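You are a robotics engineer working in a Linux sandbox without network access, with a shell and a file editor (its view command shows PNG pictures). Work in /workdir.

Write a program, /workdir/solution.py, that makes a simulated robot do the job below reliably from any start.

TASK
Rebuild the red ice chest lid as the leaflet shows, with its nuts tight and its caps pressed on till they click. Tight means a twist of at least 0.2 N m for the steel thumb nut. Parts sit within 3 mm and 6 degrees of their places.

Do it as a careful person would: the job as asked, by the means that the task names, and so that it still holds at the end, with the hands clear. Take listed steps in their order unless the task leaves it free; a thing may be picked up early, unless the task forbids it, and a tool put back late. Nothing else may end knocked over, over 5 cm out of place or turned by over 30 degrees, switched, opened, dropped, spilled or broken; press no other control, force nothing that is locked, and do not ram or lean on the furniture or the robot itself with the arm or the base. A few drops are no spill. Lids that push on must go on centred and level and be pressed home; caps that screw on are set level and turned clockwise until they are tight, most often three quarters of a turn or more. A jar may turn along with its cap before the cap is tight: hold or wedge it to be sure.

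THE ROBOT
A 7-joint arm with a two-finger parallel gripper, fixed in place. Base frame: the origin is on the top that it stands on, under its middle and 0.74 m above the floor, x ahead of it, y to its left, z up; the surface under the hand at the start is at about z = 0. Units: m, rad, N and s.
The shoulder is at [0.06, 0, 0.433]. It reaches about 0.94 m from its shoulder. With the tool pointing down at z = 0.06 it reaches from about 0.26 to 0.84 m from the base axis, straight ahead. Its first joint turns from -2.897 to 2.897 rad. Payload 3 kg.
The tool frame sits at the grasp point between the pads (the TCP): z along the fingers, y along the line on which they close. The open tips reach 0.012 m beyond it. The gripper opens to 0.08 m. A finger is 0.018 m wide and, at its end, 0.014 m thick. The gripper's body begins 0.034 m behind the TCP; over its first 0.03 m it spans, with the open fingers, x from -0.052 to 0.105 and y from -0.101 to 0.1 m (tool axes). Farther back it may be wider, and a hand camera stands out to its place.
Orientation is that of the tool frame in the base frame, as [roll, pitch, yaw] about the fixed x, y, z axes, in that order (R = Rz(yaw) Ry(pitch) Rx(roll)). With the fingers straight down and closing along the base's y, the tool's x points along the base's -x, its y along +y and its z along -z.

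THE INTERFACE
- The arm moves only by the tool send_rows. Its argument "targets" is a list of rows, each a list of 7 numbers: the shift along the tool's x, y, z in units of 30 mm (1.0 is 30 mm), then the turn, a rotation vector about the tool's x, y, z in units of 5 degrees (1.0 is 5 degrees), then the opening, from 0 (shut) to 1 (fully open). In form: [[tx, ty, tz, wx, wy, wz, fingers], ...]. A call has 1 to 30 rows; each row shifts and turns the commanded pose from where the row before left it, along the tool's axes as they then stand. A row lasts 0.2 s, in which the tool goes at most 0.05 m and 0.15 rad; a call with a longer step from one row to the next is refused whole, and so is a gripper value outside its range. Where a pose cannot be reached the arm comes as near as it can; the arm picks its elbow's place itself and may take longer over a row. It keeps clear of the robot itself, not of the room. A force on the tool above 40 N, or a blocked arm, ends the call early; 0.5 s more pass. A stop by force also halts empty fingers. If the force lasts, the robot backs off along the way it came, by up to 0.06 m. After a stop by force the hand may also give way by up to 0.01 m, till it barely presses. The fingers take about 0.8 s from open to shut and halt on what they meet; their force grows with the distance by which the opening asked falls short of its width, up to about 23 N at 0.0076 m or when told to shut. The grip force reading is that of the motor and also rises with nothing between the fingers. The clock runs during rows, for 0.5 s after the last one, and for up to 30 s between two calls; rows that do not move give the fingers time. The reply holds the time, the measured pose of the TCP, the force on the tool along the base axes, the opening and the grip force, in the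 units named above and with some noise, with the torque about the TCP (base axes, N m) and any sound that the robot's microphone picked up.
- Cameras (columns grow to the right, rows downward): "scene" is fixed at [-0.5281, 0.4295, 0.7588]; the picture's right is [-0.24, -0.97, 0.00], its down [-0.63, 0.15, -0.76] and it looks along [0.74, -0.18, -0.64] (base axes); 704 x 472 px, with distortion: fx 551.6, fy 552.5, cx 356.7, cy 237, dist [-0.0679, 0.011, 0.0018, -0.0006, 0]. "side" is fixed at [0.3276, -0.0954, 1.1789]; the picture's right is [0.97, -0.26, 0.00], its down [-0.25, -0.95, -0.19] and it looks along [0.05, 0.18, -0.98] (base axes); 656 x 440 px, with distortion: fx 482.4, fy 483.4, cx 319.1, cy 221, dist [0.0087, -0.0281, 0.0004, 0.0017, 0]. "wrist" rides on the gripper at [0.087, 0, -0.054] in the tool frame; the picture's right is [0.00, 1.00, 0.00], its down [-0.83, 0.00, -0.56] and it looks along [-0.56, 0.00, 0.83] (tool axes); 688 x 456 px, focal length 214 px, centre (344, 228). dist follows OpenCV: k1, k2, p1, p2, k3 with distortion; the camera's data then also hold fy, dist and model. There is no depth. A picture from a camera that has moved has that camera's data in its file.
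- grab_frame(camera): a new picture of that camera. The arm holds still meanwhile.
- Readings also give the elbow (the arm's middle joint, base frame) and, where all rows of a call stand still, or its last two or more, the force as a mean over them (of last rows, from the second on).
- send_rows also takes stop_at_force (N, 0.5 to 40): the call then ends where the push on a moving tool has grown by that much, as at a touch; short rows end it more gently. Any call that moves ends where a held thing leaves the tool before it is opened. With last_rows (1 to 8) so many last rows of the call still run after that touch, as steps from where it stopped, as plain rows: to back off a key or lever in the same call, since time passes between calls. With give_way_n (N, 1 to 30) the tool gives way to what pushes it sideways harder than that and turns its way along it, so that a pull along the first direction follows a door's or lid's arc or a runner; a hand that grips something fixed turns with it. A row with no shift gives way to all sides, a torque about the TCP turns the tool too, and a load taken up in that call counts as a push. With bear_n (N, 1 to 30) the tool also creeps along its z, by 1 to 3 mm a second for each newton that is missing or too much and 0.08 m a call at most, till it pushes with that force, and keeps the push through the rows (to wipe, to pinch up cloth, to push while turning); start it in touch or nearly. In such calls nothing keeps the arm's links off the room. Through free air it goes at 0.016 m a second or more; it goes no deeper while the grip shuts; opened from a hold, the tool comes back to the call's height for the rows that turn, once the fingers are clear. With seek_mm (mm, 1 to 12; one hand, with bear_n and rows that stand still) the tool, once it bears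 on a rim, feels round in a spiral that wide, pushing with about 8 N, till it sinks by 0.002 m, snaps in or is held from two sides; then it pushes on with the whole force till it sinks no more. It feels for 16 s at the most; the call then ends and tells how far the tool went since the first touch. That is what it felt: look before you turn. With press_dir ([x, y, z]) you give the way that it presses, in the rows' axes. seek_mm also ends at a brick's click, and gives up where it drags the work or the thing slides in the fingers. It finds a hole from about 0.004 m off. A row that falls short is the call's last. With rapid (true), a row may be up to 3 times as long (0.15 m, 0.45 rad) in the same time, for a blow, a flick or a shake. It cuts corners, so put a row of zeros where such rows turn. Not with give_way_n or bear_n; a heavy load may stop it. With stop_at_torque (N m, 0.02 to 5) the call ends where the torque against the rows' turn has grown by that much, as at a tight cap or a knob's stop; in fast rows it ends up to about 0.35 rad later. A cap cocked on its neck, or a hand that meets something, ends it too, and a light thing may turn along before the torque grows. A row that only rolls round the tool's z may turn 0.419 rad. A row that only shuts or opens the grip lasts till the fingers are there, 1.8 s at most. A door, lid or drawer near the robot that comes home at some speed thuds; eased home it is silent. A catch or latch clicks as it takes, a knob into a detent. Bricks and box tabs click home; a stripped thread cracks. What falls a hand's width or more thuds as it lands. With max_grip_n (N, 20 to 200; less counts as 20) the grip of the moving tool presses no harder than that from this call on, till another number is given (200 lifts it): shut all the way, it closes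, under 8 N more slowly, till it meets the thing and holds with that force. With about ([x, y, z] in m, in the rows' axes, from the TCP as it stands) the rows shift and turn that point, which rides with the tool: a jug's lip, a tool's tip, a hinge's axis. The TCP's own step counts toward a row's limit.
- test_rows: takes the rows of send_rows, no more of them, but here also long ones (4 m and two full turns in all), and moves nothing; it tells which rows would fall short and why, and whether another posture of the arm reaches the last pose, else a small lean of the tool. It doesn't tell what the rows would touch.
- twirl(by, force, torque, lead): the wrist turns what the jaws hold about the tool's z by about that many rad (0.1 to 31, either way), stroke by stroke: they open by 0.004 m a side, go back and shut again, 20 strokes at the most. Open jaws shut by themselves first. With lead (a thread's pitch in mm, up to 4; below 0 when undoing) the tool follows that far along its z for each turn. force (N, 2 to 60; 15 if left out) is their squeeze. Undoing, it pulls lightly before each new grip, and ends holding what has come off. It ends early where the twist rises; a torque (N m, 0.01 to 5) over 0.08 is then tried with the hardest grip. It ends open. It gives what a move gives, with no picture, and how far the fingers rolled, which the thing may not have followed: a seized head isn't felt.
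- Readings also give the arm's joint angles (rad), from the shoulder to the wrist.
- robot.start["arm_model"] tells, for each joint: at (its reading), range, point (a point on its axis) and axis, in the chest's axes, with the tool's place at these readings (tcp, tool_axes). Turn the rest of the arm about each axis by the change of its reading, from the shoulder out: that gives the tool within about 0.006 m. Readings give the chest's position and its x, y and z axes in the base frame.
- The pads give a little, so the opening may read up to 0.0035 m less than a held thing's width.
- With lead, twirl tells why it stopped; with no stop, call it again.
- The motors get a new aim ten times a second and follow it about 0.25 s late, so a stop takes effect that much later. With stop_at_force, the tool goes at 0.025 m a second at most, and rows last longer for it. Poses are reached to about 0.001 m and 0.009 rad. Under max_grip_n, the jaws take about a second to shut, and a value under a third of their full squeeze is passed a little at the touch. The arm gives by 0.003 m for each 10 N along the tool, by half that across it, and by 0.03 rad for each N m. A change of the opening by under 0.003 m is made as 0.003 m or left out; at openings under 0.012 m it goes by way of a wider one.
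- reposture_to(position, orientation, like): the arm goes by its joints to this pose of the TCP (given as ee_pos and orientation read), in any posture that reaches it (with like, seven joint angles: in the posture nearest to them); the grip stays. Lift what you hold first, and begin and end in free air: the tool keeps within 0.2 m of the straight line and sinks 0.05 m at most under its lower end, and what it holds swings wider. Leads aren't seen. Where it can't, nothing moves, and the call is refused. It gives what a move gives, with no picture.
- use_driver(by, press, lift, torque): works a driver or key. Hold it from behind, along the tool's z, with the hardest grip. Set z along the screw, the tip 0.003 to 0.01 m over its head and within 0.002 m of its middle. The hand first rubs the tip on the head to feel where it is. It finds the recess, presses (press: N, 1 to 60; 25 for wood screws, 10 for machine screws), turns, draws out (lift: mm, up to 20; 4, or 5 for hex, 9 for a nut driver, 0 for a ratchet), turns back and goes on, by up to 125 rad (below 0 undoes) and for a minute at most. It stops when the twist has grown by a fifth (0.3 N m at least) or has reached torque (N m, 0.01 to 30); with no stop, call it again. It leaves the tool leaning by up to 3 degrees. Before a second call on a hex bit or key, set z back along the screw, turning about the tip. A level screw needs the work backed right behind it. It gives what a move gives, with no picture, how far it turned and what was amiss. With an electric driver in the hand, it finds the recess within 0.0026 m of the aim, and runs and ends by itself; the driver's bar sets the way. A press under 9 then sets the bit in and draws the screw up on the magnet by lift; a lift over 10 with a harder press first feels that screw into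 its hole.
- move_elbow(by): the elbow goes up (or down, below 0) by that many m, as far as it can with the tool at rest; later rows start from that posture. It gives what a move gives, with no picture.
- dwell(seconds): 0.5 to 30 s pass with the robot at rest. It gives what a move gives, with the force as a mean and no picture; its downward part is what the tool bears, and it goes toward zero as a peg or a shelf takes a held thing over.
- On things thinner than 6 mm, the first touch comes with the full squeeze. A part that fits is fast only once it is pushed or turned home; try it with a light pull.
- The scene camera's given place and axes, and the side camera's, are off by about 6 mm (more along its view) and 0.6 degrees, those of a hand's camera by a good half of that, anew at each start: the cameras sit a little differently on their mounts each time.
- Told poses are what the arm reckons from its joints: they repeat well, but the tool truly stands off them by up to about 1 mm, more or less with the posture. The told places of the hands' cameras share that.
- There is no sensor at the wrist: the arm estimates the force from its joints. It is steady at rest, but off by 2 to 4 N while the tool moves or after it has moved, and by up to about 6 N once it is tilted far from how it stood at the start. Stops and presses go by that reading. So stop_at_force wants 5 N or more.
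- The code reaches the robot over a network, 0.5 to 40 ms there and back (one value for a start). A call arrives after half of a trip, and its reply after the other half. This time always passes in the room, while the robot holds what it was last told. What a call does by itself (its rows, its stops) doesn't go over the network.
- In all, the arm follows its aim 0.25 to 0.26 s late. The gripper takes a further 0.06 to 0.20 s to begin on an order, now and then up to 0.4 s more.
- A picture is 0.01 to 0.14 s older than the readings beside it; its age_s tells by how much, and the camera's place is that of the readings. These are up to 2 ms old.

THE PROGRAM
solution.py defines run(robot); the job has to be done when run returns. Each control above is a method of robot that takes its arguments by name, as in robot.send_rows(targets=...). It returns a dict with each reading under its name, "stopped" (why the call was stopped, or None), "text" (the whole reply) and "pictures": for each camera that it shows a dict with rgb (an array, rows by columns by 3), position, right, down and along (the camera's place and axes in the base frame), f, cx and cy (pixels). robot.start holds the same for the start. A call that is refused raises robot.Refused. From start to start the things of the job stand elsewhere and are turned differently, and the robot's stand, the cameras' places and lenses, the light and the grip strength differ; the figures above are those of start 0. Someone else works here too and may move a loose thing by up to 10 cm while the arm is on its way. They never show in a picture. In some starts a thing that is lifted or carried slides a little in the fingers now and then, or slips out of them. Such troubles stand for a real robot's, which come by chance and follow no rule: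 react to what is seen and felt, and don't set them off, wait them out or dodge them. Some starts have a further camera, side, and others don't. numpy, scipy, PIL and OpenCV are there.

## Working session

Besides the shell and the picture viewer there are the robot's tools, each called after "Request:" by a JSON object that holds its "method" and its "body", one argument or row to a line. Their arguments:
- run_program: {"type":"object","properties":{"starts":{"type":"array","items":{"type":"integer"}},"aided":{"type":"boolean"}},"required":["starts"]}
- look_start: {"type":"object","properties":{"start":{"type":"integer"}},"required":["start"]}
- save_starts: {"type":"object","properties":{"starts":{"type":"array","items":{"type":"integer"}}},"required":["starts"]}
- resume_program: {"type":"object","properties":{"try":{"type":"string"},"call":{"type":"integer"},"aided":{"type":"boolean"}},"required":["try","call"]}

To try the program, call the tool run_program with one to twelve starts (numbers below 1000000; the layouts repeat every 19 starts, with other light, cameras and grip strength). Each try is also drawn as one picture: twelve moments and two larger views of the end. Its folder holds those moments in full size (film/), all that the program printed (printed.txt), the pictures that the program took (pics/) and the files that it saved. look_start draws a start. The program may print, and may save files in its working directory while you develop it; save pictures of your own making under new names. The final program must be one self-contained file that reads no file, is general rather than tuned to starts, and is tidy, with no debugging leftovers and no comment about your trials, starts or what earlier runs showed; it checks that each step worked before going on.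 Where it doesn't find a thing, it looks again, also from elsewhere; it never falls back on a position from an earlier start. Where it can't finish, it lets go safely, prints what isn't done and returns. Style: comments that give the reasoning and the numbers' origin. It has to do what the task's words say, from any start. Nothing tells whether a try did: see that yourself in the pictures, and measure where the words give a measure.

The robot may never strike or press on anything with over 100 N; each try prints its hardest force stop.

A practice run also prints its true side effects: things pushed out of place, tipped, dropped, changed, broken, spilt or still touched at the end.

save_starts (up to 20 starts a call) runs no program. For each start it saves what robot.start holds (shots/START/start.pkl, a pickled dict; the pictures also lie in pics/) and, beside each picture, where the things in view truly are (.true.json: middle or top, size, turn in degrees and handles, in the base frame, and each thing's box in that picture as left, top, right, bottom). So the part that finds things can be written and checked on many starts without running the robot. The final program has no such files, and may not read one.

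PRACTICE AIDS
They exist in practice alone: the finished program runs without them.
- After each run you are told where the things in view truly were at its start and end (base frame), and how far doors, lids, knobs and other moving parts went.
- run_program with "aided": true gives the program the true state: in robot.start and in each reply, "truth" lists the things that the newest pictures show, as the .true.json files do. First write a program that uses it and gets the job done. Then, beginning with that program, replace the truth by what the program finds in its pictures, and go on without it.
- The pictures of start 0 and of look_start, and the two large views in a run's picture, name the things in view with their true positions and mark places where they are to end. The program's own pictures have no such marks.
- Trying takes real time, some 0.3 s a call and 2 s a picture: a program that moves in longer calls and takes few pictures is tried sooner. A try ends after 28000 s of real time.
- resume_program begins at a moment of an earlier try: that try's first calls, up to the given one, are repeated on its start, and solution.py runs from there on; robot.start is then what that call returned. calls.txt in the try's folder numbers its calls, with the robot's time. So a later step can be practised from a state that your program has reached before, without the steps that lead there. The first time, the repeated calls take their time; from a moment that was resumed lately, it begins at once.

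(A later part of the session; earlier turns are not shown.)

```bash
cd /workdir; grep -n "#" runs/023_start3/log.txt | tail -42 | cut -c1-220; n=$(grep -n "pick lid" runs/023_start3/log.txt | head -1 | cut -d: -f1); sed -n "$n,\$p" runs/023_start3/log.txt | cut -c1-260 | head -110
```

```text
1207:# TRUTH press cap [0.62 0.03 9.  ] 90.0 0 [0.03, 0.047]
1208:# ===== cap cpu 92
1209:# pick cap at [268. 219.   0.] cost 0.1 price 0.0 lean 0  
1213:# inspect [('cap', 0.83, 43), ('nut', 0.43, 40)] [-0.57  1.41  0.  ]
1222:# shell 1.0 59 [-0.28  0.04  0.54 -4.95] [0.29 0.23 0.23 2.29]
1227:# down [ 0.26 -0.11  0.9 ]
1228:# down [ 0.26 -0.11  0.9 ]
1229:# down [ 0.26 -0.11  0.9 ]
1230:# down [ 0.26 -0.11  0.9 ]
1239:# pressed [0.58 0.23 0.5 ]
1248:# follow 0.96 136 [ 0.06 -0.18] -0.03321288162934429
1249:# TRUTH press cap [0.58 0.42 9.  ] -35.0 0 [0.03, 0.047]
1250:# ===== cap cpu 94
1251:# pick cap at [ 359.48 -265.      0.  ] cost 0.5 price 0.0 lean 0  
1255:# inspect [('cap', 0.77, 40), ('nut', 0.34, 31)] [-0.13  1.23  0.  ]
1264:# shell 1.0 50 [ 0.11 -0.03  0.21 -2.1 ] [0.65 0.28 0.4  2.33]
1269:# down [-0.25 -0.2   1.  ]
1270:# down [-0.25 -0.2   1.  ]
1271:# down [-0.25 -0.2   1.  ]
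1272:# down [-0.25 -0.2   1.  ]
1281:# pressed [0.4  0.35 1.7 ]
1290:# follow 0.9 128 [ 0.   -0.32] -0.150960218678509
1291:# TRUTH press cap [ 0.51  2.03 10.  ] -86.0 0 [0.031, 0.048]
1292:# ===== cap cpu 95
1293:# pick cap at [ 273.48 -119.      0.  ] cost 0.9 price 0.0 lean 0  
1297:# inspect [('cap', 0.9, 47), ('nut', 0.33, 30)] [-0.85  1.37  0.  ]
1312:# shell 0.95 57 [0.26 0.03 0.24 0.85] [0.23 0.25 0.33 1.62]
1317:# down [ 0.22 -0.96  0.6 ]
1318:# down [ 0.22 -0.96  0.6 ]
1319:# down [ 0.22 -0.96  0.6 ]
1320:# down [ 0.22 -0.96  0.6 ]
1329:# pressed [0.79 0.62 0.4 ]
1338:# follow 0.98 137 [-1.07 -0.08] 0.054818286321973775
1339:# TRUTH press cap [0.47 2.02 9.  ] -175.0 0 [0.03, 0.047]
1340:# pick lid at [425.41 -37.61   0.  ] cost 1.7 price 0.5 lean 0  
1344:# shell 1.0 55 [-0.25 -0.09  0.35 -1.34] [0.13 0.28 0.22 2.  ]
1372:##  the fingers did not get down beside the lid; trying again
1378:##  the fingers did not get down beside the lid; trying again
1399:# home 0.64 89 [-0.95  0.97 -2.52 39.19 -3.44  7.46]
1400:##  the lid does not lie in its nest; trying again
1420:# home 0.61 85 [-1.34  0.73 -2.26 36.98 -4.58  2.47]
1421:##  the lid does not lie in its nest; trying again
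# pick lid at [425.41 -37.61   0.  ] cost 1.7 price 0.5 lean 0  
843 t1247 send_rows [0.0, 0.0, 0.0, 0.0, 0.0, 0.0, 80.0, 1] -> [0.4551, 0.2205, 0.1636] F [-2.43, 0.89, 2.75] T [0.05, -0.44, 0.12] op 0.0796 0.0 <<stops so far: 1, the hardest at 40 N>>
844 t1248 reposture_to [0.435, 0.221, 0.129] -> [0.4346, 0.221, 0.129] F [-0.1, -0.6, 3.6] T [0.25, -0.15, 0.09] op 0.0796 0.1 q [0.54, 0.38, -0.0, 2.57, 0.02, 0.2, -2.35] <<stops so far: 1, the hardest at 40 N>>
845 grab_frame pic 177
# shell 1.0 55 [-0.25 -0.09  0.35 -1.34] [0.13 0.28 0.22 2.  ]
846 t1250 send_rows [-0.2, 0.1, 40.0, 0.0, -0.0, 0.1, 80.0, 2] -> [0.434, 0.2212, 0.0891] F [-0.6, 0.1, 4.6] T [0.05, -0.27, 0.06] op 0.0796 0.0 <<stops so far: 1, the hardest at 40 N>>
847 t1251 send_rows [0.0, 0.0, 35.0, 0.0, -0.0, -0.0, 80.0, 2] 6 -> [0.4349, 0.2214, 0.0547] F [-1.8, -0.1, 5.3] T [0.17, -0.49, 0.09] op 0.0796 0.0 <<stops so far: 1, the hardest at 40 N>>
848 t1253 send_rows [0.0, 0.0, 0.0, 0.0, 0.0, 0.0, 0.0, 1] 200 -> [0.4345, 0.2209, 0.0547] F [-1.52, -0.11, 7.55] T [1.55, 0.11, 0.43] op 0.0715 41.9 <<stops so far: 1, the hardest at 40 N>>
849 t1254 send_rows [0.0, 0.0, -50.0, 0.0, -0.0, -0.0, 0.0, 3] -> [0.4341, 0.2203, 0.1038] F [-0.2, 1.0, -9.0] T [0.03, -0.28, 0.03] op 0.0718 41.9 <<stops so far: 1, the hardest at 40 N>>
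   inhand [ 2.8 -0.9  7.6] yaw 0.6 tilt 0
850 t1256 send_rows [-0.4, 1.1, -29.5, -0.0, -0.2, 0.2, 0.0, 2] -> [0.4332, 0.2197, 0.1335] F [-0.6, 0.8, -9.3] T [0.06, -0.14, -0.02] op 0.0718 42.1 <<stops so far: 1, the hardest at 40 N>>
   inhand [ 2.8 -0.5  7.3] yaw 0.6 tilt 0
851 t1262 send_rows [-306.1, -345.9, -31.9, -1.4, -4.0, -105.4, 0.0, 26] -> [0.0181, 0.3488, 0.1835] F [-0.5, 0.2, -7.1] T [0.12, -0.26, 0.21] op 0.0718 42.0 <<stops so far: 1, the hardest at 40 N>>
   inhand [ 2.4 -1.2  7.3] yaw 0.4 tilt 0
852 t1265 send_rows [-0.5, 0.5, 69.9, 0.0, -0.0, 0.0, 0.0, 6] -> [0.0174, 0.3482, 0.1135] F [-0.7, 0.0, -6.7] T [0.21, -0.34, -0.01] op 0.0718 42.4 <<stops so far: 1, the hardest at 40 N>>
   inhand [ 2.8 -0.5  7.3] yaw 1.0 tilt 0
853 t1270 send_rows [-79.9, 0.4, 45.2, -0.0, -0.0, -0.0, 0.0, 8] 15 -> [0.0177, 0.2682, 0.0694] F [-0.6, 1.9, -8.5] T [-0.04, -0.27, 0.01] op 0.0718 42.0 <<stops so far: 1, the hardest at 40 N>>
   inhand [ 3.8 -0.8  7.2] yaw 1.0 tilt 0
854 t1271 send_rows [0.0, -0.0, -0.0, 0.0, 0.0, 0.0, 0.0, 1] -> [0.0176, 0.2684, 0.0695] F [-0.66, 1.95, -8.46] T [-0.06, -0.29, 0.01] op 0.0718 41.8 <<stops so far: 1, the hardest at 40 N>>
   inhand [ 3.6 -0.7  7.3] yaw 1.1 tilt 0
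855 t1272 send_rows [0.0, -0.0, 6.0, 0.0, 0.0, 0.0, 0.0, 3] 6 -> [0.018, 0.2685, 0.069] F [-1.0, -0.4, -7.2] T [0.18, -0.28, 0.13] op 0.0718 42.3 <<stops so far: 1, the hardest at 40 N | stopped in row 2: the force on the tool changed by as much as was asked; 
   inhand [ 2.5 -1.1  7.8] yaw 1.0 tilt 0
856 t1273 send_rows [0.0, -0.0, 6.3, 0.0, 0.0, 0.0, 0.0, 3] 6 -> [0.0159, 0.2688, 0.0685] F [-1.0, 1.0, -6.8] T [0.07, -0.25, 0.03] op 0.0718 42.4 <<stops so far: 2, the hardest at 40 N | stopped in row 3: the force on the tool passed its limit at 40 N (the re
   inhand [ 3.3 -1.1  7.3] yaw 1.0 tilt 1
857 t1274 send_rows [-0.0, 0.0, -1.2, 0.0, 0.0, 0.0, 0.0, 1] -> [0.0175, 0.2691, 0.0695] F [-1.8, -0.2, -8.9] T [0.2, -0.44, 0.04] op 0.0718 42.0 <<stops so far: 2, the hardest at 40 N>>
   inhand [ 2.9 -0.6  7.3] yaw 0.1 tilt 1
858 t1274 send_rows [0.0, 0.0, 0.0, 0.0, 0.0, 0.0, 76.0, 1] -> [0.0166, 0.2693, 0.0691] F [-2.08, -0.44, -1.53] T [0.19, -0.24, 0.07] op 0.0759 0.8 <<stops so far: 2, the hardest at 40 N>>
   inhand [  0.7  -1.7 -10.1] yaw 0.1 tilt 4
859 t1277 send_rows [79.6, 1.2, -44.2, 0.3, -0.0, 0.3, 76.0, 9] -> [0.0186, 0.3485, 0.114] F [-0.7, 0.2, 0.9] T [0.08, -0.26, -0.01] op 0.0757 0.0 <<stops so far: 2, the hardest at 40 N>>
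860 t1278 send_rows [0.0, 0.0, 0.0, 0.0, 0.0, 0.0, 0.0, 1] -> [0.0186, 0.3486, 0.1139] F [-0.76, 0.34, 1.08] T [0.08, -0.28, 0.01] op 0.0 32.8 <<stops so far: 2, the hardest at 40 N>>
861 t1282 reposture_to [0.01, 0.414, 0.08] -> [0.0097, 0.4137, 0.0792] F [-0.5, -0.4, 0.1] T [0.25, -0.21, 0.19] op 0.0 32.0 q [1.61, 0.61, 0.06, 2.22, 0.02, 0.83, 0.08] <<stops so far: 2, the hardest at 40 N>>
862 t1284 send_rows [-25.0, -0.0, 43.3, -0.0, 0.0, 0.0, 0.0, 3] 10 -> [0.01, 0.4163, 0.0519] F [-0.7, 1.6, 4.9] T [0.29, -0.35, 0.34] op 0.0 32.9 <<stops so far: 2, the hardest at 40 N | stopped in row 3: the force on the tool changed by as much as was asked; 
##  the fingers did not get down beside the lid; trying again
863 t1285 send_rows [14.0, 0.0, -24.2, -0.0, 0.0, 0.0, 0.0, 5] -> [0.0105, 0.4191, 0.048] F [-1.9, 1.1, 4.4] T [0.07, -0.4, 0.26] op 0.0001 0.0 <<stops so far: 3, the hardest at 47 N | stopped in row 3: the force on the tool passed its limit at 47 N (the readi
864 t1287 send_rows [0.0, 0.0, 0.0, 0.0, 0.0, 0.0, 80.0, 1] -> [0.0112, 0.4192, 0.0477] F [0.4, 0.04, 6.4] T [0.16, -0.42, 0.44] op 0.0792 0.1 <<stops so far: 3, the hardest at 47 N>>
865 t1288 send_rows [0.0, 0.0, 0.0, 0.0, 0.0, 0.0, 0.0, 1] -> [0.01, 0.4188, 0.0461] F [-0.66, -0.04, 2.51] T [0.23, -0.19, 0.21] op 0.0 31.3 <<stops so far: 3, the hardest at 47 N>>
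866 t1289 reposture_to [0.01, 0.414, 0.08] -> [0.0097, 0.4141, 0.0796] F [-0.3, 0.8, 1.4] T [0.18, -0.28, 0.16] op 0.0 31.8 q [1.59, 0.61, 0.08, 2.22, 0.01, 0.83, 0.09] <<stops so far: 3, the hardest at 47 N>>
867 t1291 send_rows [-25.0, -0.0, 43.3, -0.0, 0.0, 0.0, 0.0, 3] 10 -> [0.01, 0.416, 0.0474] F [-1.2, 1.8, 5.0] T [0.26, -0.41, 0.41] op 0.0 32.0 <<stops so far: 3, the hardest at 47 N | stopped in row 3: the force on the tool changed by as much as was asked; t
##  the fingers did not get down beside the lid; trying again
868 t1292 send_rows [16.2, 0.0, -28.1, -0.0, 0.0, 0.0, 0.0, 4] -> [0.0097, 0.4137, 0.0792] F [-0.9, 0.3, -0.7] T [0.11, -0.22, 0.13] op 0.0 32.2 <<stops so far: 3, the hardest at 47 N>>
869 t1294 send_rows [0.0, 0.0, 0.0, 0.0, 0.0, 0.0, 80.0, 1] -> [0.0097, 0.4137, 0.079] F [-1.23, 0.38, -0.68] T [0.12, -0.24, 0.16] op 0.0798 0.0 <<stops so far: 3, the hardest at 47 N>>
870 t1295 send_rows [0.0, 0.0, 0.0, 0.0, 0.0, 0.0, 0.0, 1] -> [0.0097, 0.4137, 0.079] F [-1.36, 0.4, -0.69] T [0.11, -0.24, 0.16] op 0.0 28.7 <<stops so far: 3, the hardest at 47 N>>
871 t1296 reposture_to [0.01, 0.414, 0.08] -> [0.0097, 0.4137, 0.079] F [-1.3, 0.5, -0.7] T [0.11, -0.24, 0.16] op 0.0 28.9 q [1.57, 0.62, 0.09, 2.22, -0.01, 0.83, 0.1] <<stops so far: 3, the hardest at 47 N>>
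872 t1299 send_rows [-25.0, -0.0, 43.3, -0.0, 0.0, 0.0, 0.0, 3] 10 -> [0.0101, 0.4141, 0.0303] F [-1.7, 0.9, 1.4] T [0.2, -0.34, 0.23] op 0.0 29.2 <<stops so far: 3, the hardest at 47 N>>
873 t1302 send_rows [39.0, 0.0, 22.5, -0.0, 0.0, 0.0, 0.0, 12] 18 -> [0.0094, 0.3717, 0.0302] F [-2.1, 7.0, 2.9] T [0.19, -0.27, 0.3] op 0.0 29.4 <<stops so far: 3, the hardest at 47 N>>
874 t1304 send_rows [-14.0, 0.0, -65.8, -0.0, 0.0, 0.0, 0.0, 6] -> [0.0104, 0.4145, 0.0801] F [0.4, -0.1, -0.6] T [0.13, -0.16, 0.1] op 0.0 29.4 <<stops so far: 3, the hardest at 47 N>>
875 t1307 reposture_to [0.121, 0.362, 0.124] -> [0.1209, 0.362, 0.124] F [-1.9, 2.9, -0.5] T [-0.19, -0.25, 0.33] op 0.0 29.0 q [0.84, 0.42, 0.41, 2.5, 0.22, 0.7, 0.28] <<stops so far: 3, the hardest at 47 N>>
876 t1309 reposture_to [0.213, 0.26, 0.15] -> [0.2133, 0.2592, 0.1501] F [-1.4, 3.0, 0.5] T [-0.03, -0.35, 0.3] op 0.0 28.9 q [0.13, 0.23, 0.71, 2.78, 0.44, 0.59, 0.44] <<stops so far: 3, the hardest at 47 N>>
877 t1310 reposture_to [0.213, 0.26, 0.08] -> [0.2134, 0.2599, 0.0796] F [-0.3, 1.2, 1.8] T [0.09, -0.36, 0.25] op 0.0 28.9 q [0.25, 0.52, 0.54, 2.71, 0.29, 0.37, 0.48] <<stops so far: 3, the hardest at 47 N>>
878 t1313 send_rows [-25.0, 0.0, 43.3, -0.0, 0.0, -0.0, 0.0, 3] 10 -> [0.2131, 0.2595, 0.03] F [-1.2, 1.4, 1.7] T [0.1, -0.36, 0.23] op 0.0 28.9 <<stops so far: 3, the hardest at 47 N>>
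879 t1316 send_rows [39.0, 0.0, 22.5, -0.0, 0.0, -0.0, 0.0, 12] 18 -> [0.1707, 0.2604, 0.0296] F [8.1, 0.5, 1.3] T [0.2, -0.29, 0.15] op 0.0 29.0 <<stops so far: 3, the hardest at 47 N>>
880 t1318 send_rows [-14.0, -0.0, -65.8, -0.0, 0.0, -0.0, 0.0, 6] -> [0.2133, 0.2592, 0.0796] F [-0.6, 0.9, -0.8] T [0.18, -0.24, 0.06] op 0.0 28.6 <<stops so far: 3, the hardest at 47 N>>
881 t1319 send_rows [0.0, 0.0, 0.0, 0.0, 0.0, 0.0, 80.0, 1] -> [0.2133, 0.2593, 0.0794] F [-0.6, 0.96, -0.71] T [0.17, -0.26, 0.06] op 0.08 0.0 <<stops so far: 3, the hardest at 47 N>>
882 t1322 reposture_to [0.129, 0.344, 0.093] -> [0.1294, 0.3446, 0.0934] F [-0.7, 1.9, 0.1] T [0.11, -0.38, 0.33] op 0.08 0.0 q [0.94, 0.52, 0.3, 2.45, 0.16, 0.75, 0.28] <<stops so far: 3, the hardest at 47 N>>
883 t1324 reposture_to [0.01, 0.399, 0.14] -> [0.0096, 0.3987, 0.14] F [0.3, 1.2, 0.9] T [0.16, -0.18, 0.15] op 0.08 0.2 q [1.58, 0.52, 0.08, 2.18, 0.02, 1.14, 0.08] <<stops so far: 3, the hardest at 47 N>>
884 t1325 reposture_to [0.01, 0.399, 0.11] -> [0.0098, 0.399, 0.1099] F [-1.2, -0.4, 1.6] T [0.22, -0.23, 0.35] op 0.08 0.0 q [1.58, 0.6, 0.09, 2.16, 0.02, 1.09, 0.09] <<stops so far: 3, the hardest at 47 N>>
885 grab_frame pic 178
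886 t1330 reposture_to [0.009, 0.289, 0.116] -> [0.0092, 0.2896, 0.1158] F [-2.0, 1.6, 1.9] T [0.05, -0.41, 0.28] op 0.08 0.1 q [1.59, 0.27, 0.12, 2.78, 0.03, 0.44, -3.03] <<stops so far: 3, the hardest at 47 N>>
887 grab_frame pic 179
# home 0.64 89 [-0.95  0.97 -2.52 39.19 -3.44  7.46]
##  the lid does not lie in its nest; trying again
888 t1331 send_rows [0.0, 0.0, 0.0, 0.0, 0.0, 0.0, 80.0, 1] -> [0.0092, 0.2895, 0.1157] F [-1.89, 1.47, 1.87] T [0.05, -0.4, 0.27] op 0.08 0.1 <<stops so far: 3, the hardest at 47 N>>
889 t1332 send_rows [0.0, 0.0, 0.0, 0.0, 0.0, 0.0, 0.0, 1] -> [0.0092, 0.2895, 0.1157] F [-1.91, 1.48, 1.86] T [0.06, -0.4, 0.28] op 0.0 23.1 <<stops so far: 3, the hardest at 47 N>>
890 t1338 reposture_to [0.01, 0.414, 0.08] -> [0.0101, 0.4145, 0.0801] F [-0.6, 0.0, 2.7] T [0.34, -0.3, 0.23] op 0.0 23.1 q [1.61, 0.61, 0.06, 2.22, 0.02, 0.83, 0.08] <<stops so far: 3, the hardest at 47 N>>
891 t1340 send_rows [-25.0, -0.0, 43.3, -0.0, 0.0, 0.0, 0.0, 3] 10 -> [0.0098, 0.4144, 0.0304] F [-1.1, 0.0, 2.7] T [0.25, -0.2, 0.24] op 0.0 23.0 <<stops so far: 3, the hardest at 47 N>>
892 t1343 send_rows [39.0, 0.0, 22.5, -0.0, 0.0, 0.0, 0.0, 12] 18 -> [0.0098, 0.3711, 0.0302] F [-0.5, 4.8, 0.7] T [0.03, -0.22, 0.15] op 0.0 23.0 <<stops so far: 3, the hardest at 47 N>>
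893 t1345 send_rows [-14.0, 0.0, -65.8, -0.0, 0.0, 0.0, 0.0, 6] -> [0.01, 0.4142, 0.0796] F [-1.8, 0.2, -0.6] T [0.08, -0.31, 0.19] op 0.0 23.0 <<stops so far: 3, the hardest at 47 N>>
894 t1348 reposture_to [0.122, 0.362, 0.124] -> [0.122, 0.3621, 0.124] F [-3.0, 1.5, 0.1] T [-0.02, -0.52, 0.31] op 0.0 22.7 q [0.84, 0.42, 0.41, 2.5, 0.21, 0.7, 0.28] <<stops so far: 3, the hardest at 47 N>>
895 t1350 reposture_to [0.213, 0.26, 0.15] -> [0.213, 0.2596, 0.1501] F [-1.3, 1.3, 0.1] T [0.01, -0.36, 0.18] op 0.0 23.3 q [0.14, 0.23, 0.71, 2.78, 0.45, 0.58, 0.44] <<stops so far: 3, the hardest at 47 N>>
896 t1351 reposture_to [0.213, 0.26, 0.08] -> [0.2139, 0.2599, 0.0798] F [-1.6, 1.6, 2.6] T [0.02, -0.54, 0.28] op 0.0 22.8 q [0.26, 0.52, 0.53, 2.7, 0.29, 0.38, 0.49] <<stops so far: 3, the hardest at 47 N>>
897 t1353 send_rows [-25.0, 0.0, 43.3, -0.0, 0.0, -0.0, 0.0, 3] 10 -> [0.2132, 0.2592, 0.0305] F [-1.0, 1.7, 2.8] T [-0.06, -0.46, 0.13] op 0.0 22.4 <<stops so far: 3, the hardest at 47 N>>
898 t1356 send_rows [39.0, 0.0, 22.5, -0.0, 0.0, -0.0, 0.0, 12] 18 -> [0.171, 0.2609, 0.0303] F [6.1, -0.1, 1.1] T [0.29, -0.38, 0.07] op 0.0 23.9 <<stops so far: 3, the hardest at 47 N>>
899 t1358 send_rows [-14.0, -0.0, -65.8, -0.0, 0.0, -0.0, 0.0, 6] -> [0.2134, 0.2595, 0.0793] F [-1.8, 1.3, 0.3] T [0.08, -0.4, 0.13] op 0.0 23.2 <<stops so far: 3, the hardest at 47 N>>
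900 t1360 send_rows [0.0, 0.0, 0.0, 0.0, 0.0, 0.0, 80.0, 1] -> [0.2134, 0.2596, 0.0792] F [-1.95, 1.33, 0.22] T [0.08, -0.42, 0.13] op 0.08 0.1 <<stops so far: 3, the hardest at 47 N>>
901 t1363 reposture_to [0.129, 0.344, 0.092] -> [0.1297, 0.3442, 0.0927] F [-1.4, -0.7, -0.4] T [0.25, -0.29, 0.19] op 0.08 0.1 q [0.93, 0.52, 0.3, 2.44, 0.16, 0.75, 0.28] <<stops so far: 3, the hardest at 47 N>>
902 t1365 reposture_to [0.01, 0.399, 0.14] -> [0.0097, 0.3987, 0.1404] F [-0.4, 0.3, 0.0] T [0.06, -0.27, 0.25] op 0.08 0.1 q [1.58, 0.52, 0.09, 2.18, 0.02, 1.14, 0.08] <<stops so far: 3, the hardest at 47 N>>
903 t1366 reposture_to [0.01, 0.399, 0.11] -> [0.0107, 0.3989, 0.1101] F [-1.2, -0.1, 1.8] T [0.33, -0.27, 0.28] op 0.08 0.0 q [1.58, 0.6, 0.09, 2.16, 0.01, 1.09, 0.08] <<stops so far: 3, the hardest at 47 N>>
904 grab_frame pic 180
905 t1371 reposture_to [0.009, 0.289, 0.116] -> [0.0091, 0.2899, 0.1155] F [-0.7, 1.8, 2.0] T [0.08, -0.26, 0.07] op 0.08 0.0 q [1.6, 0.27, 0.12, 2.78, 0.04, 0.43, -3.04] <<stops so far: 3, the hardest at 47 N>>
906 grab_frame pic 181
# home 0.61 85 [-1.34  0.73 -2.26 36.98 -4.58  2.47]
##  the lid does not lie in its nest; trying again
907 t1372 send_rows [0.0, 0.0, 0.0, 0.0, 0.0, 0.0, 80.0, 1] -> [0.0091, 0.29, 0.1154] F [-0.71, 1.82, 2.1] T [0.07, -0.24, 0.07] op 0.08 0.2 <<stops so far: 3, the hardest at 47 N>>
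908 t1373 reposture_to [-0.012, 0.318, 0.283] -> [-0.0118, 0.3185, 0.2838] F [0.1, 0.8, 1.3] T [0.1, -0.24, 0.01] op 0.08 0.1 q [1.86, -0.22, -0.03, 2.7, -0.11, 1.0, -3.33] <<stops so far: 3, the hardest at 47 N>>
909 grab_frame pic 182
```

View /workdir/runs/023_start3/film.png

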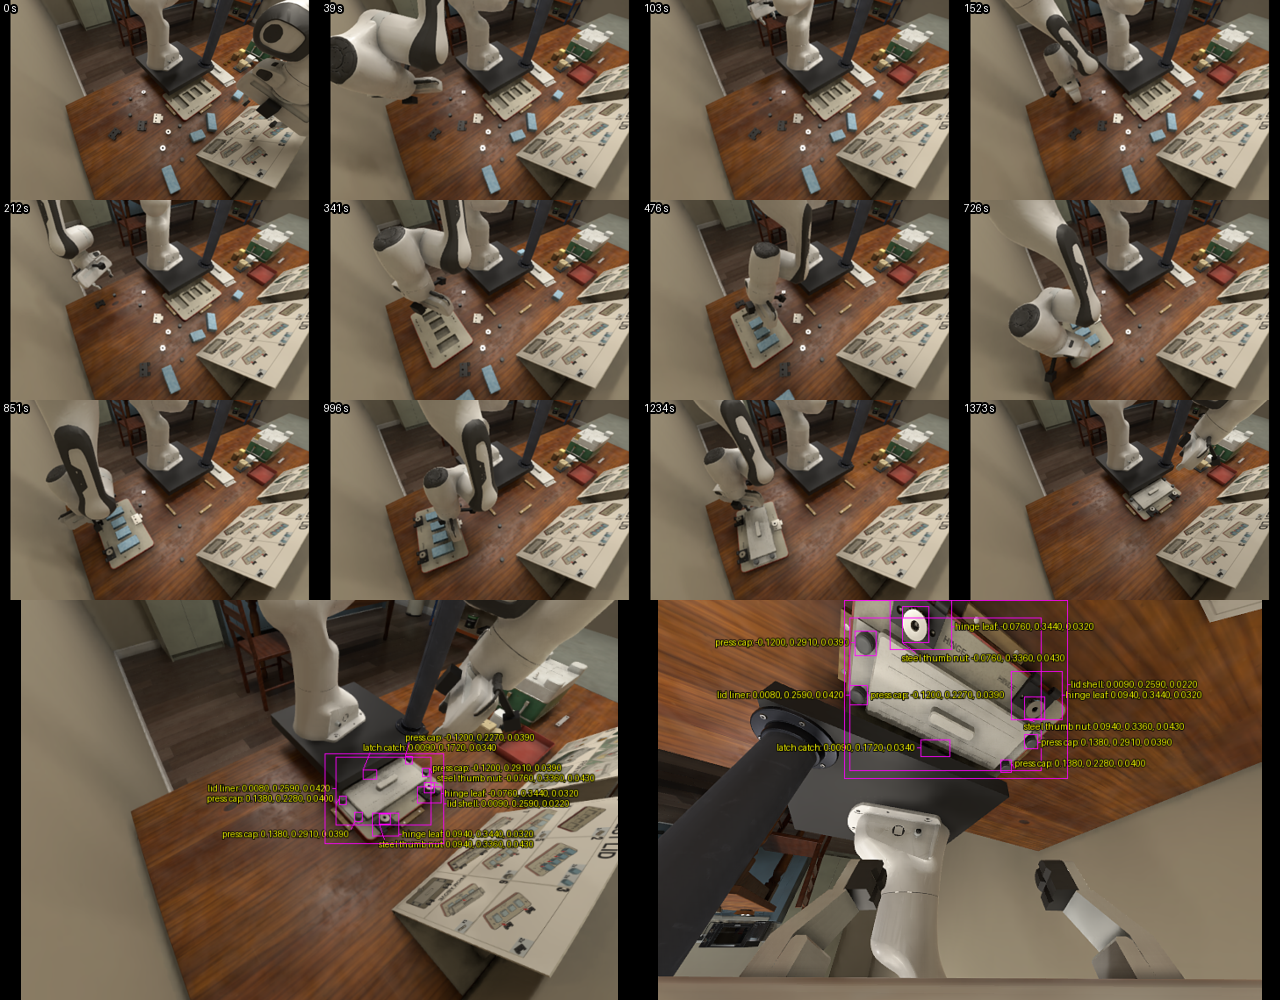

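```bash
cd /workdir; grep -E "^(855|856|862|863|867) " runs/023_start3/log.txt | cut -c100-900; ls -la --time-style=full-iso runs/023_start3 runs/023_start2 runs/023_start9 | head -40; for r in 3 2 9; do ls -l --time-style=full-iso runs/023_start$r/pics | sed -n '2p;$p'; done; grep -n "hardest" runs/023_start9/log.txt | head -3 | cut -c1-700
```

```text
.4, -7.2] T [0.18, -0.28, 0.13] op 0.0718 42.3 <<stops so far: 1, the hardest at 40 N | stopped in row 2: the force on the tool changed by as much as was asked; the commanded pose now lies on the row's line, as far along as the tool got>>
1.0, -6.8] T [0.07, -0.25, 0.03] op 0.0718 42.4 <<stops so far: 2, the hardest at 40 N | stopped in row 3: the force on the tool passed its limit at 40 N (the readings are from after the stop); the commanded pose is now the measured one>>
7, 1.6, 4.9] T [0.29, -0.35, 0.34] op 0.0 32.9 <<stops so far: 2, the hardest at 40 N | stopped in row 3: the force on the tool changed by as much as was asked; the commanded pose now lies on the row's line, as far along as the tool got>>
1.1, 4.4] T [0.07, -0.4, 0.26] op 0.0001 0.0 <<stops so far: 3, the hardest at 47 N | stopped in row 3: the force on the tool passed its limit at 47 N (the readings are from after the stop); the commanded pose is now the measured one>>
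, 1.8, 5.0] T [0.26, -0.41, 0.41] op 0.0 32.0 <<stops so far: 3, the hardest at 47 N | stopped in row 3: the force on the tool changed by as much as was asked; the commanded pose now lies on the row's line, as far along as the tool got>>
runs/023_start2:
total 2428
drwxr-xr-x  4 agent agent    4096 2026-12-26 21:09:21.131073651 +0000 .
drwxr-xr-x 59 agent agent    4096 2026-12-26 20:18:53.631209613 +0000 ..
-rw-r--r--  1 agent agent   20281 1970-01-01 00:00:00.000000000 +0000 calls.txt
drwxr-xr-x  2 agent agent    4096 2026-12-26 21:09:21.063073654 +0000 film
-rw-r--r--  1 agent agent 1604683 1970-01-01 00:00:00.000000000 +0000 film.png
-rw-r--r--  1 agent agent  141883 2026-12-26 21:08:28.051076035 +0000 log.txt
drwxr-xr-x  2 agent agent   16384 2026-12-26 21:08:28.036066553 +0000 pics
-rw-r--r--  1 agent agent     405 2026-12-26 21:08:24.471076196 +0000 printed.txt
-rw-r--r--  1 agent agent  147522 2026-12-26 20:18:51.048977028 +0000 solution.py
-rw-r--r--  1 agent agent  525090 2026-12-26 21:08:28.059076035 +0000 state.pkl

runs/023_start3:
total 2504
drwxr-xr-x  4 agent agent    4096 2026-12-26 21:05:03.063085241 +0000 .
drwxr-xr-x 59 agent agent    4096 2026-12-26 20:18:53.631209613 +0000 ..
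-rw-r--r--  1 agent agent   20711 1970-01-01 00:00:00.000000000 +0000 calls.txt
drwxr-xr-x  2 agent agent    4096 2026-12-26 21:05:02.979085245 +0000 film
-rw-r--r--  1 agent agent 1661895 1970-01-01 00:00:00.000000000 +0000 film.png
-rw-r--r--  1 agent agent  142513 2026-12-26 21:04:09.487087647 +0000 log.txt
drwxr-xr-x  2 agent agent   20480 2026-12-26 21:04:09.473240269 +0000 pics
-rw-r--r--  1 agent agent     349 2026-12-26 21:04:06.099087799 +0000 printed.txt
-rw-r--r--  1 agent agent  147522 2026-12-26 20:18:53.643209612 +0000 solution.py
-rw-r--r--  1 agent agent  536755 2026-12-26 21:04:09.499087646 +0000 state.pkl

runs/023_start9:
total 2432
drwxr-xr-x  4 agent agent    4096 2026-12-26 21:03:50.059088519 +0000 .
drwxr-xr-x 59 agent agent    4096 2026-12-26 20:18:53.631209613 +0000 ..
-rw-r--r--  1 agent agent   20907 1970-01-01 00:00:00.000000000 +0000 calls.txt
drwxr-xr-x  2 agent agent    4096 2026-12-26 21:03:49.963088524 +0000 film
-rw-r--r--  1 agent agent 1821404 1970-01-01 00:00:00.000000000 +0000 film.png
-rw-r--r--  1 agent agent  154916 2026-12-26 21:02:50.291091204 +0000 log.txt
drwxr-xr-x  2 agent agent   12288 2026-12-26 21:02:50.269229261 +0000 pics
-rw-r--r--  1 agent agent      80 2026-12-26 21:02:46.199091387 +0000 printed.txt
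-rw-r--r--  1 agent agent  147522 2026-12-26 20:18:52.643761896 +0000 solution.py
-rw-r--r--  1 agent agent  300523 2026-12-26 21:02:50.299091203 +0000 state.pkl
-rw-r--r-- 1 agent agent    274 1970-01-01 00:00:00.000000000 +0000 000_scene.json
-rw-r--r-- 1 agent agent 380806 1970-01-01 00:00:00.000000000 +0000 969_wrist.png
-rw-r--r-- 1 agent agent    275 1970-01-01 00:00:00.000000000 +0000 000_scene.json
-rw-r--r-- 1 agent agent 464239 1970-01-01 00:00:00.000000000 +0000 948_wrist.png
-rw-r--r-- 1 agent agent    274 1970-01-01 00:00:00.000000000 +0000 000_scene.json
-rw-r--r-- 1 agent agent 482555 1970-01-01 00:00:00.000000000 +0000 985_wrist.png
1299:861 t1271 send_rows [-0.0, -0.0, 20.6, 0.0, 0.0, -0.0, 0.0, 11] 25 -> [0.0823, 0.2941, 0.0593] F [-1.7, 1.5, 3.7] T [-0.16, 0.13, 0.05] op 0.0 0.0 <<heard: snap | stops so far: 1, the hardest at 40 N | stopped in row 9: the force on the tool passed its limit at 40 N (the readings are from after the stop); the commanded pose is now the measured one>>
1301:862 t1272 send_rows [0.7, 0.1, -10.7, 0.1, -0.2, -0.2, 0.0, 2] -> [0.0825, 0.2942, 0.0704] F [-2.2, 1.2, 0.1] T [-0.2, 0.06, -0.12] op 0.0 0.2 <<stops so far: 1, the hardest at 40 N>>
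1302:863 t1273 send_rows [0.0, 0.0, 0.0, 0.0, 0.0, 0.0, 25.5, 1] -> [0.0826, 0.2943, 0.0704] F [-2.05, 0.41, 0.18] T [-0.04, 0.0, 0.01] op 0.026 0.1 <<stops so far: 1, the hardest at 40 N>>
```

```bash
cd /workdir; for r in 3 2 9; do echo == $r; grep -n -E "snap|===== cap|TRUTH press" runs/023_start$r/log.txt | cut -c1-150; done; grep -n "#" runs/023_start2/log.txt | grep -v -E "# (down|turns|shell|pressed|follow)" | cut -c1-230 | sed -n 8,140p
```

```text
== 3
1166:# ===== cap cpu 90
1196:756 t1117 send_rows [-0.0, 0.0, 20.6, 0.0, -0.0, 0.0, 0.0, 11] 25 -> [0.4383, 0.3526, 0.0595] F [-0.2, -1.2, 3.9] T [0.28, -0.24, 0.01] op 0.0 28
1207:# TRUTH press cap [0.62 0.03 9.  ] 90.0 0 [0.03, 0.047]
1208:# ===== cap cpu 92
1238:781 t1156 send_rows [-0.0, 0.0, 20.6, -0.0, 0.0, -0.0, 0.0, 11] 25 -> [0.5003, 0.3359, 0.0595] F [-0.3, -0.7, 4.5] T [0.23, -0.29, -0.01] op 0.0 
1249:# TRUTH press cap [0.58 0.42 9.  ] -35.0 0 [0.03, 0.047]
1250:# ===== cap cpu 94
1280:806 t1192 send_rows [-0.0, 0.0, 20.6, 0.0, -0.0, -0.0, 0.0, 11] 25 -> [0.3703, 0.1041, 0.0607] F [-2.1, 1.2, 8.6] T [0.08, -0.27, 0.14] op 0.0 32
1291:# TRUTH press cap [ 0.51  2.03 10.  ] -86.0 0 [0.031, 0.048]
1292:# ===== cap cpu 95
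1328:834 t1233 send_rows [-0.0, 0.0, 20.6, 0.0, 0.0, 0.0, 0.0, 11] 25 -> [0.4319, 0.0876, 0.0594] F [-0.8, -0.3, 3.9] T [0.27, -0.27, 0.17] op 0.0 0.2
1339:# TRUTH press cap [0.47 2.02 9.  ] -175.0 0 [0.03, 0.047]
== 2
1015:# ===== cap cpu 169
1192:789 t1396 send_rows [-0.0, -0.0, 20.6, 0.0, 0.0, -0.0, 0.0, 11] 25 -> [0.3269, -0.001, 0.0595] F [-0.9, -1.9, 4.8] T [0.26, -0.21, -0.18] op 0.0 
1203:# TRUTH press cap [ 0.19 -0.85  9.  ] 30.0 0 [0.03, 0.047]
1204:# ===== cap cpu 211
1236:815 t1431 send_rows [0.0, -0.0, 20.6, -0.0, 0.0, -0.0, 0.0, 11] 25 -> [0.372, 0.0439, 0.0608] F [-0.7, -1.0, 0.2] T [0.1, -0.18, -0.03] op 0.0 19
1247:# TRUTH press cap [ 0.03 -1.25 10.  ] -5.0 0 [0.031, 0.048]
1248:# ===== cap cpu 215
1281:842 t1467 send_rows [-0.0, 0.0, 20.6, -0.0, -0.0, 0.0, 0.0, 11] 25 -> [0.5052, -0.1864, 0.0595] F [0.4, 0.0, 1.9] T [0.26, 0.13, 0.15] op 0.0 20.
1298:# TRUTH press cap [0.25 1.74 9.  ] 49.0 0 [0.03, 0.047]
1299:# ===== cap cpu 219
1350:# TRUTH press cap [10.95  7.82  9.  ] 73.0 180 [0.03, 0.047]
== 9
1180:# ===== cap cpu 76
1253:834 t1231 send_rows [-5.4, -0.0, 19.9, 0.0, -0.0, 0.0, 0.0, 11] 25 -> [0.0815, 0.228, 0.0613] F [-1.4, 0.6, 4.8] T [0.11, -0.08, 0.23] op 0.0 23.
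1264:# TRUTH press cap [-1.39  0.82  9.  ] -108.0 0 [0.03, 0.047]
1265:# ===== cap cpu 88
1299:861 t1271 send_rows [-0.0, -0.0, 20.6, 0.0, 0.0, -0.0, 0.0, 11] 25 -> [0.0823, 0.2941, 0.0593] F [-1.7, 1.5, 3.7] T [-0.16, 0.13, 0.05] op 0.0 0.
1310:# TRUTH press cap [-1.32  0.79  9.  ] 6.0 0 [0.03, 0.047]
1311:# ===== cap cpu 91
1345:888 t1305 send_rows [0.0, -0.0, 20.6, -0.0, 0.0, -0.0, 0.0, 11] 25 -> [0.3401, 0.2255, 0.0594] F [-1.7, 0.7, 0.9] T [-0.05, -0.08, 0.36] op 0.0 2
1356:# TRUTH press cap [-1.45  0.84  9.  ] -50.0 0 [0.03, 0.047]
1357:# ===== cap cpu 93
1391:915 t1340 send_rows [0.0, 0.0, 20.6, 0.0, -0.0, 0.0, 0.0, 11] 25 -> [0.344, 0.2889, 0.0593] F [-4.0, -0.6, 7.4] T [0.03, 0.01, -0.05] op 0.0 23.2
1402:# TRUTH press cap [-1.16  0.63  9.  ] 156.0 0 [0.03, 0.047]
48:# hardship long foam 0.4
49:# hardship short foam 0.2
50:# hardship short foam 0.2
51:# hardship long foam 0.2
52:# hardship hinge 0.2
53:# hardship hinge 0.2
54:# hardship latch 0.5
55:# hardship nut 0.4
56:# hardship nut 0.4
57:# hardship nut 0.4
58:# hardship liner 0.1
59:# hardship cap 0.7
60:# hardship cap 0.4
61:# hardship cap 0.1
62:# hardship cap 0.1
63:# no cap can be reached
64:# ===== long foam cpu 23
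65:# pick long foam at [ 74. 166.   0.] cost 2.3 price 1.5 lean 0  
69:# inspect [('long foam', 1.0, 96), ('short foam', 0.71, 55)] [-0.66  0.41  0.  ]
73:# last look 0.88 82 [ 0.5  -1.23  0.  ]
111:# verify long foam 0.82 75 [ 0.38 -1.01] -0.7584360031529143
112:# TRUTH long foam block [-0.25 -1.69 15.  ] 134.0 0 [0.008, 0.038]
113:# ===== short foam cpu 24
114:# pick short foam at [-170.  160.    0.] cost 0.4 price 0.0 lean 0  
118:# inspect [('short foam', 0.99, 77), ('long foam', 0.55, 53)] [-0.89  0.28  0.  ]
122:# last look 0.94 63 [1.16 0.04 0.  ]
162:# verify short foam 0.56 52 [ 0.54 -1.78] -0.10968031405465942
163:# TRUTH short foam block [-1.03 -0.85 15.  ] 135.0 0 [0.008, 0.038]
164:# ===== short foam cpu 27
165:# pick short foam at [254. 146.   0.] cost 0.4 price 0.0 lean 0  
169:# inspect [('short foam', 0.97, 76), ('long foam', 0.53, 51)] [0.94 0.53 0.  ]
173:# last look 0.8 53 [ 0.33 -0.27  0.  ]
211:# verify short foam 0.51 47 [-0.77 -1.22] 1.0752622797427929
212:# TRUTH short foam block [ 0.98  0.07 15.  ] 134.0 0 [0.008, 0.038]
213:# ===== long foam cpu 29
214:# pick long foam at [-48. 178.   0.] cost 2.7 price 1.8 lean 0  
218:# inspect [('long foam', 0.99, 95), ('short foam', 0.68, 53)] [-0.08  0.15  0.  ]
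222:# last look 0.92 72 [ 1.52 -0.6   0.  ]
260:# verify long foam 0.82 75 [-1.02 -1.06] -1.0515341926574746
261:# TRUTH long foam block [-0.02  0.87 15.  ] 134.0 0 [0.008, 0.038]
262:# ===== hinge cpu 31
263:# pick hinge at [344.   2.   0.] cost 0.7 price 0.0 lean 0  
267:# inspect [('hinge', 0.83, 166), ('hinge', 0.36, 76), ('latch', 0.31, 57), ('latch', 0.59, 112)] [-0.18  1.04  0.  ]
271:# last look 0.76 135 [0.49 0.68 0.  ]
277:##  the arm was stopped on its way: stopped in row 8: the held thing left the tool; the commanded pose is now the measured one; trying again
288:# spot [ 0.65 -0.17  0.01] 0.32
295:# studied hinge [ 0.64 -0.18  0.03] 0.46 tilt 87.47740966670587
301:# pick hinge at [225.56  82.35  25.55] cost 10.1 price 1.0 lean 15 rough awry
305:# inspect [('hinge', 0.39, 47)] [-1.11 -0.12  0.  ]
310:##  the fingers closed to 0 mm on the hinge; trying again
320:# spot [ 0.65 -0.17  0.01] 0.31
327:# studied hinge [ 0.66 -0.16  0.02] 0.38 tilt 88.51070923557995
328:# spot [ 0.68 -0.2   0.01] 0.23
335:# studied hinge [ 0.67 -0.2   0.01] 0.56 tilt 1.8205859611017932
342:# listed [('hinge', [0.637, -0.219], 0.46), ('nut', [0.595, -0.165], 0.72), ('nut', [0.673, -0.06], 0.71)]
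343:# pick hinge at [252.41  65.35   7.7 ] cost 2.3 price 1.6 lean 1 rough awry
347:# inspect [('hinge', 0.81, 161)] [ 0.58 -0.4   0.  ]
372:# spot [ 0.68 -0.17  0.01] 0.7
379:# studied hinge [ 0.68 -0.16  0.01] 0.65 tilt 0.0
380:# pick hinge at [239.76 118.88   0.  ] cost 0.6 price 0.0 lean 0  
384:# inspect [('hinge', 0.75, 157)] [ 1.15 -0.28  0.  ]
388:# last look 0.78 143 [0.16 0.77 0.  ]
426:# verify hinge 0.52 212 [0.48 0.36] -0.3985287871600037
427:# TRUTH hinge leaf [-0.09  7.62  6.  ] -45.0 0 [0.026, 0.038]
428:# ===== hinge cpu 131
433:# inspect [('hinge', 0.73, 165), ('hinge', 0.43, 95), ('latch', 0.45, 96), ('latch', 0.57, 120)] [-0.71 -0.11  0.  ]
447:# listed [('hinge', [0.852, -0.092], 0.83)]
448:# pick hinge at [305.54 280.04   0.  ] cost 2.9 price 1.8 lean 30  
453:# inspect [('hinge', 0.88, 156), ('hinge', 0.48, 92), ('latch', 0.45, 70), ('latch', 0.56, 87)] [-0.17 -0.01  0.  ]
457:# last look 0.69 131 [-0.22  0.01  0.  ]
509:# verify hinge 0.55 465 [1.17 0.1 ] 0.26051025252856896
510:# TRUTH hinge leaf [-0.17  9.47  6.  ] -45.0 0 [0.026, 0.038]
511:# ===== latch cpu 140
514:# inspect [('hinge', 0.3, 63), ('hinge', 0.2, 40), ('latch', 0.18, 34), ('latch', 0.21, 41)] [ 8.57 -2.99  0.  ]
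515:##  the hinge is not where it was seen; trying again
523:# listed [('latch', [0.65, -0.204], 0.68), ('nut', [0.538, -0.269], 0.79), ('nut', [0.593, -0.166], 0.58)]
524:# pick latch at [242.86  57.47   0.  ] cost 0.5 price 0.0 lean 0  
528:# inspect [('latch', 0.78, 144), ('hinge', 0.36, 73), ('hinge', 0.47, 97), ('latch', 0.37, 71)] [-0.01 -0.91  0.  ]
532:# last look 0.6 108 [-0.11  0.41  0.  ]
570:# verify latch 0.77 297 [1.1  0.39] -0.20831857964407727
571:# TRUTH latch catch [  1.3  -10.59   8.  ] -45.0 0 [0.026, 0.041]
572:# ===== nut cpu 145
573:# pick nut at [210.86 -68.53   0.  ] cost 0.6 price 0.0 lean 0  
577:# inspect [('nut', 0.65, 60), ('cap', 0.33, 17)] [ 1.76 -0.54  0.  ]
583:##  the nut slipped out of the fingers; trying again
594:# spot [ 0.54 -0.27  0.01] 0.6
601:# studied nut [ 0.54 -0.27  0.01] 0.7 tilt 3.7236051570677926
607:# pick nut at [212.14 -67.85   0.  ] cost 0.6 price 0.0 lean 0  
611:# inspect [('nut', 0.66, 61)] [-0.31 -0.41  0.  ]
631:# room -205.00000000000003 85.00000000000001
738:# TRUTH steel thumb nut [-1.06 -0.55  9.  ] 77.0 0 [0.034, 0.052]
739:# ===== nut cpu 155
740:# pick nut at [176.86  43.47   0.  ] cost 0.5 price 0.0 lean 0  
744:# inspect [('nut', 0.6, 55), ('cap', 0.31, 16)] [0.88 0.17 0.  ]
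764:# room -200.0 90.00000000000001
836:# TRUTH steel thumb nut [-0.08  1.04  9.  ] 109.0 0 [0.034, 0.052]
837:# ===== nut cpu 157
838:# pick nut at [156.86 175.47   0.  ] cost 0.6 price 0.0 lean 0  
842:# inspect [('nut', 0.7, 64), ('cap', 0.27, 14)] [-0.05 -0.35  0.  ]
864:# room -170.0 120.00000000000001
957:# TRUTH steel thumb nut [0.75 0.59 9.  ] -60.0 0 [0.034, 0.052]
958:# ===== liner cpu 164
959:# pick liner at [-290.   74.    0.] cost 0.7 price 0.0 lean 0  
963:# inspect [('liner', 0.79, 119)] [-0.48 -0.27  0.  ]
967:# last look 0.81 68 [-0.72 -0.68  0.  ]
1013:# verify liner 0.57 667 [ 0.76 -0.7 ] 0.028546836575771374
1014:# TRUTH lid liner [ 1.19 -0.17 16.  ] -46.0 0 [0.026, 0.058]
1015:# ===== cap cpu 169
1016:# pick cap at [ 176. -162.    0.] cost 0.8 price 0.0 lean 0  
1020:# inspect [('cap', 0.8, 41), ('nut', 0.33, 31)] [ 2.01 -0.72  0.  ]
1026:##  the cap slipped out of the fingers; trying again
1037:# spot [ 0.44 -0.31  0.01] 0.74
1044:# studied cap [ 0.44 -0.31  0.01] 0.76 tilt 180.0
1056:# pick cap at [ 172.88 -163.11   16.35] cost 17.2 price 1.6 lean 43 rough awry
1061:# inspect [('cap', 0.82, 40)] [-0.33 -0.47  0.  ]
1088:# spot [ 0.44 -0.33  0.01] 0.54
1095:# studied cap [ 0.45 -0.34  0.01] 0.68 tilt 0.0
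1096:# pick cap at [ 193.19 -180.9     0.  ] cost 0.8 price 0.0 lean 0  
1100:# inspect [('cap', 0.77, 40)] [0.45 0.56 0.  ]
1129:##  the cap did not go into its seat; trying again
1159:# pick cap at [ 306. -246.    0.] cost 0.9 price 0.0 lean 0  
1163:# inspect [('cap', 1.0, 52), ('nut', 0.46, 42)] [ 1.27 -0.17  0.  ]
1203:# TRUTH press cap [ 0.19 -0.85  9.  ] 30.0 0 [0.03, 0.047]
1204:# ===== cap cpu 211
1205:# pick cap at [ 116. -134.    0.] cost 0.6 price 0.0 lean 0  
1209:# inspect [('cap', 0.88, 46), ('nut', 0.43, 40)] [2.28 0.08 0.  ]
1247:# TRUTH press cap [ 0.03 -1.25 10.  ] -5.0 0 [0.031, 0.048]
1248:# ===== cap cpu 215
1249:# pick cap at [408.  20.   0.] cost 0.3 price 0.0 lean 0  
1254:# inspect [('cap', 0.79, 41), ('nut', 0.43, 40)] [1.41 1.43 0.  ]
1298:# TRUTH press cap [0.25 1.74 9.  ] 49.0 0 [0.03, 0.047]
1299:# ===== cap cpu 219
1300:# pick cap at [   0. -180.    0.] cost 0.3 price 0.0 lean 0  
```

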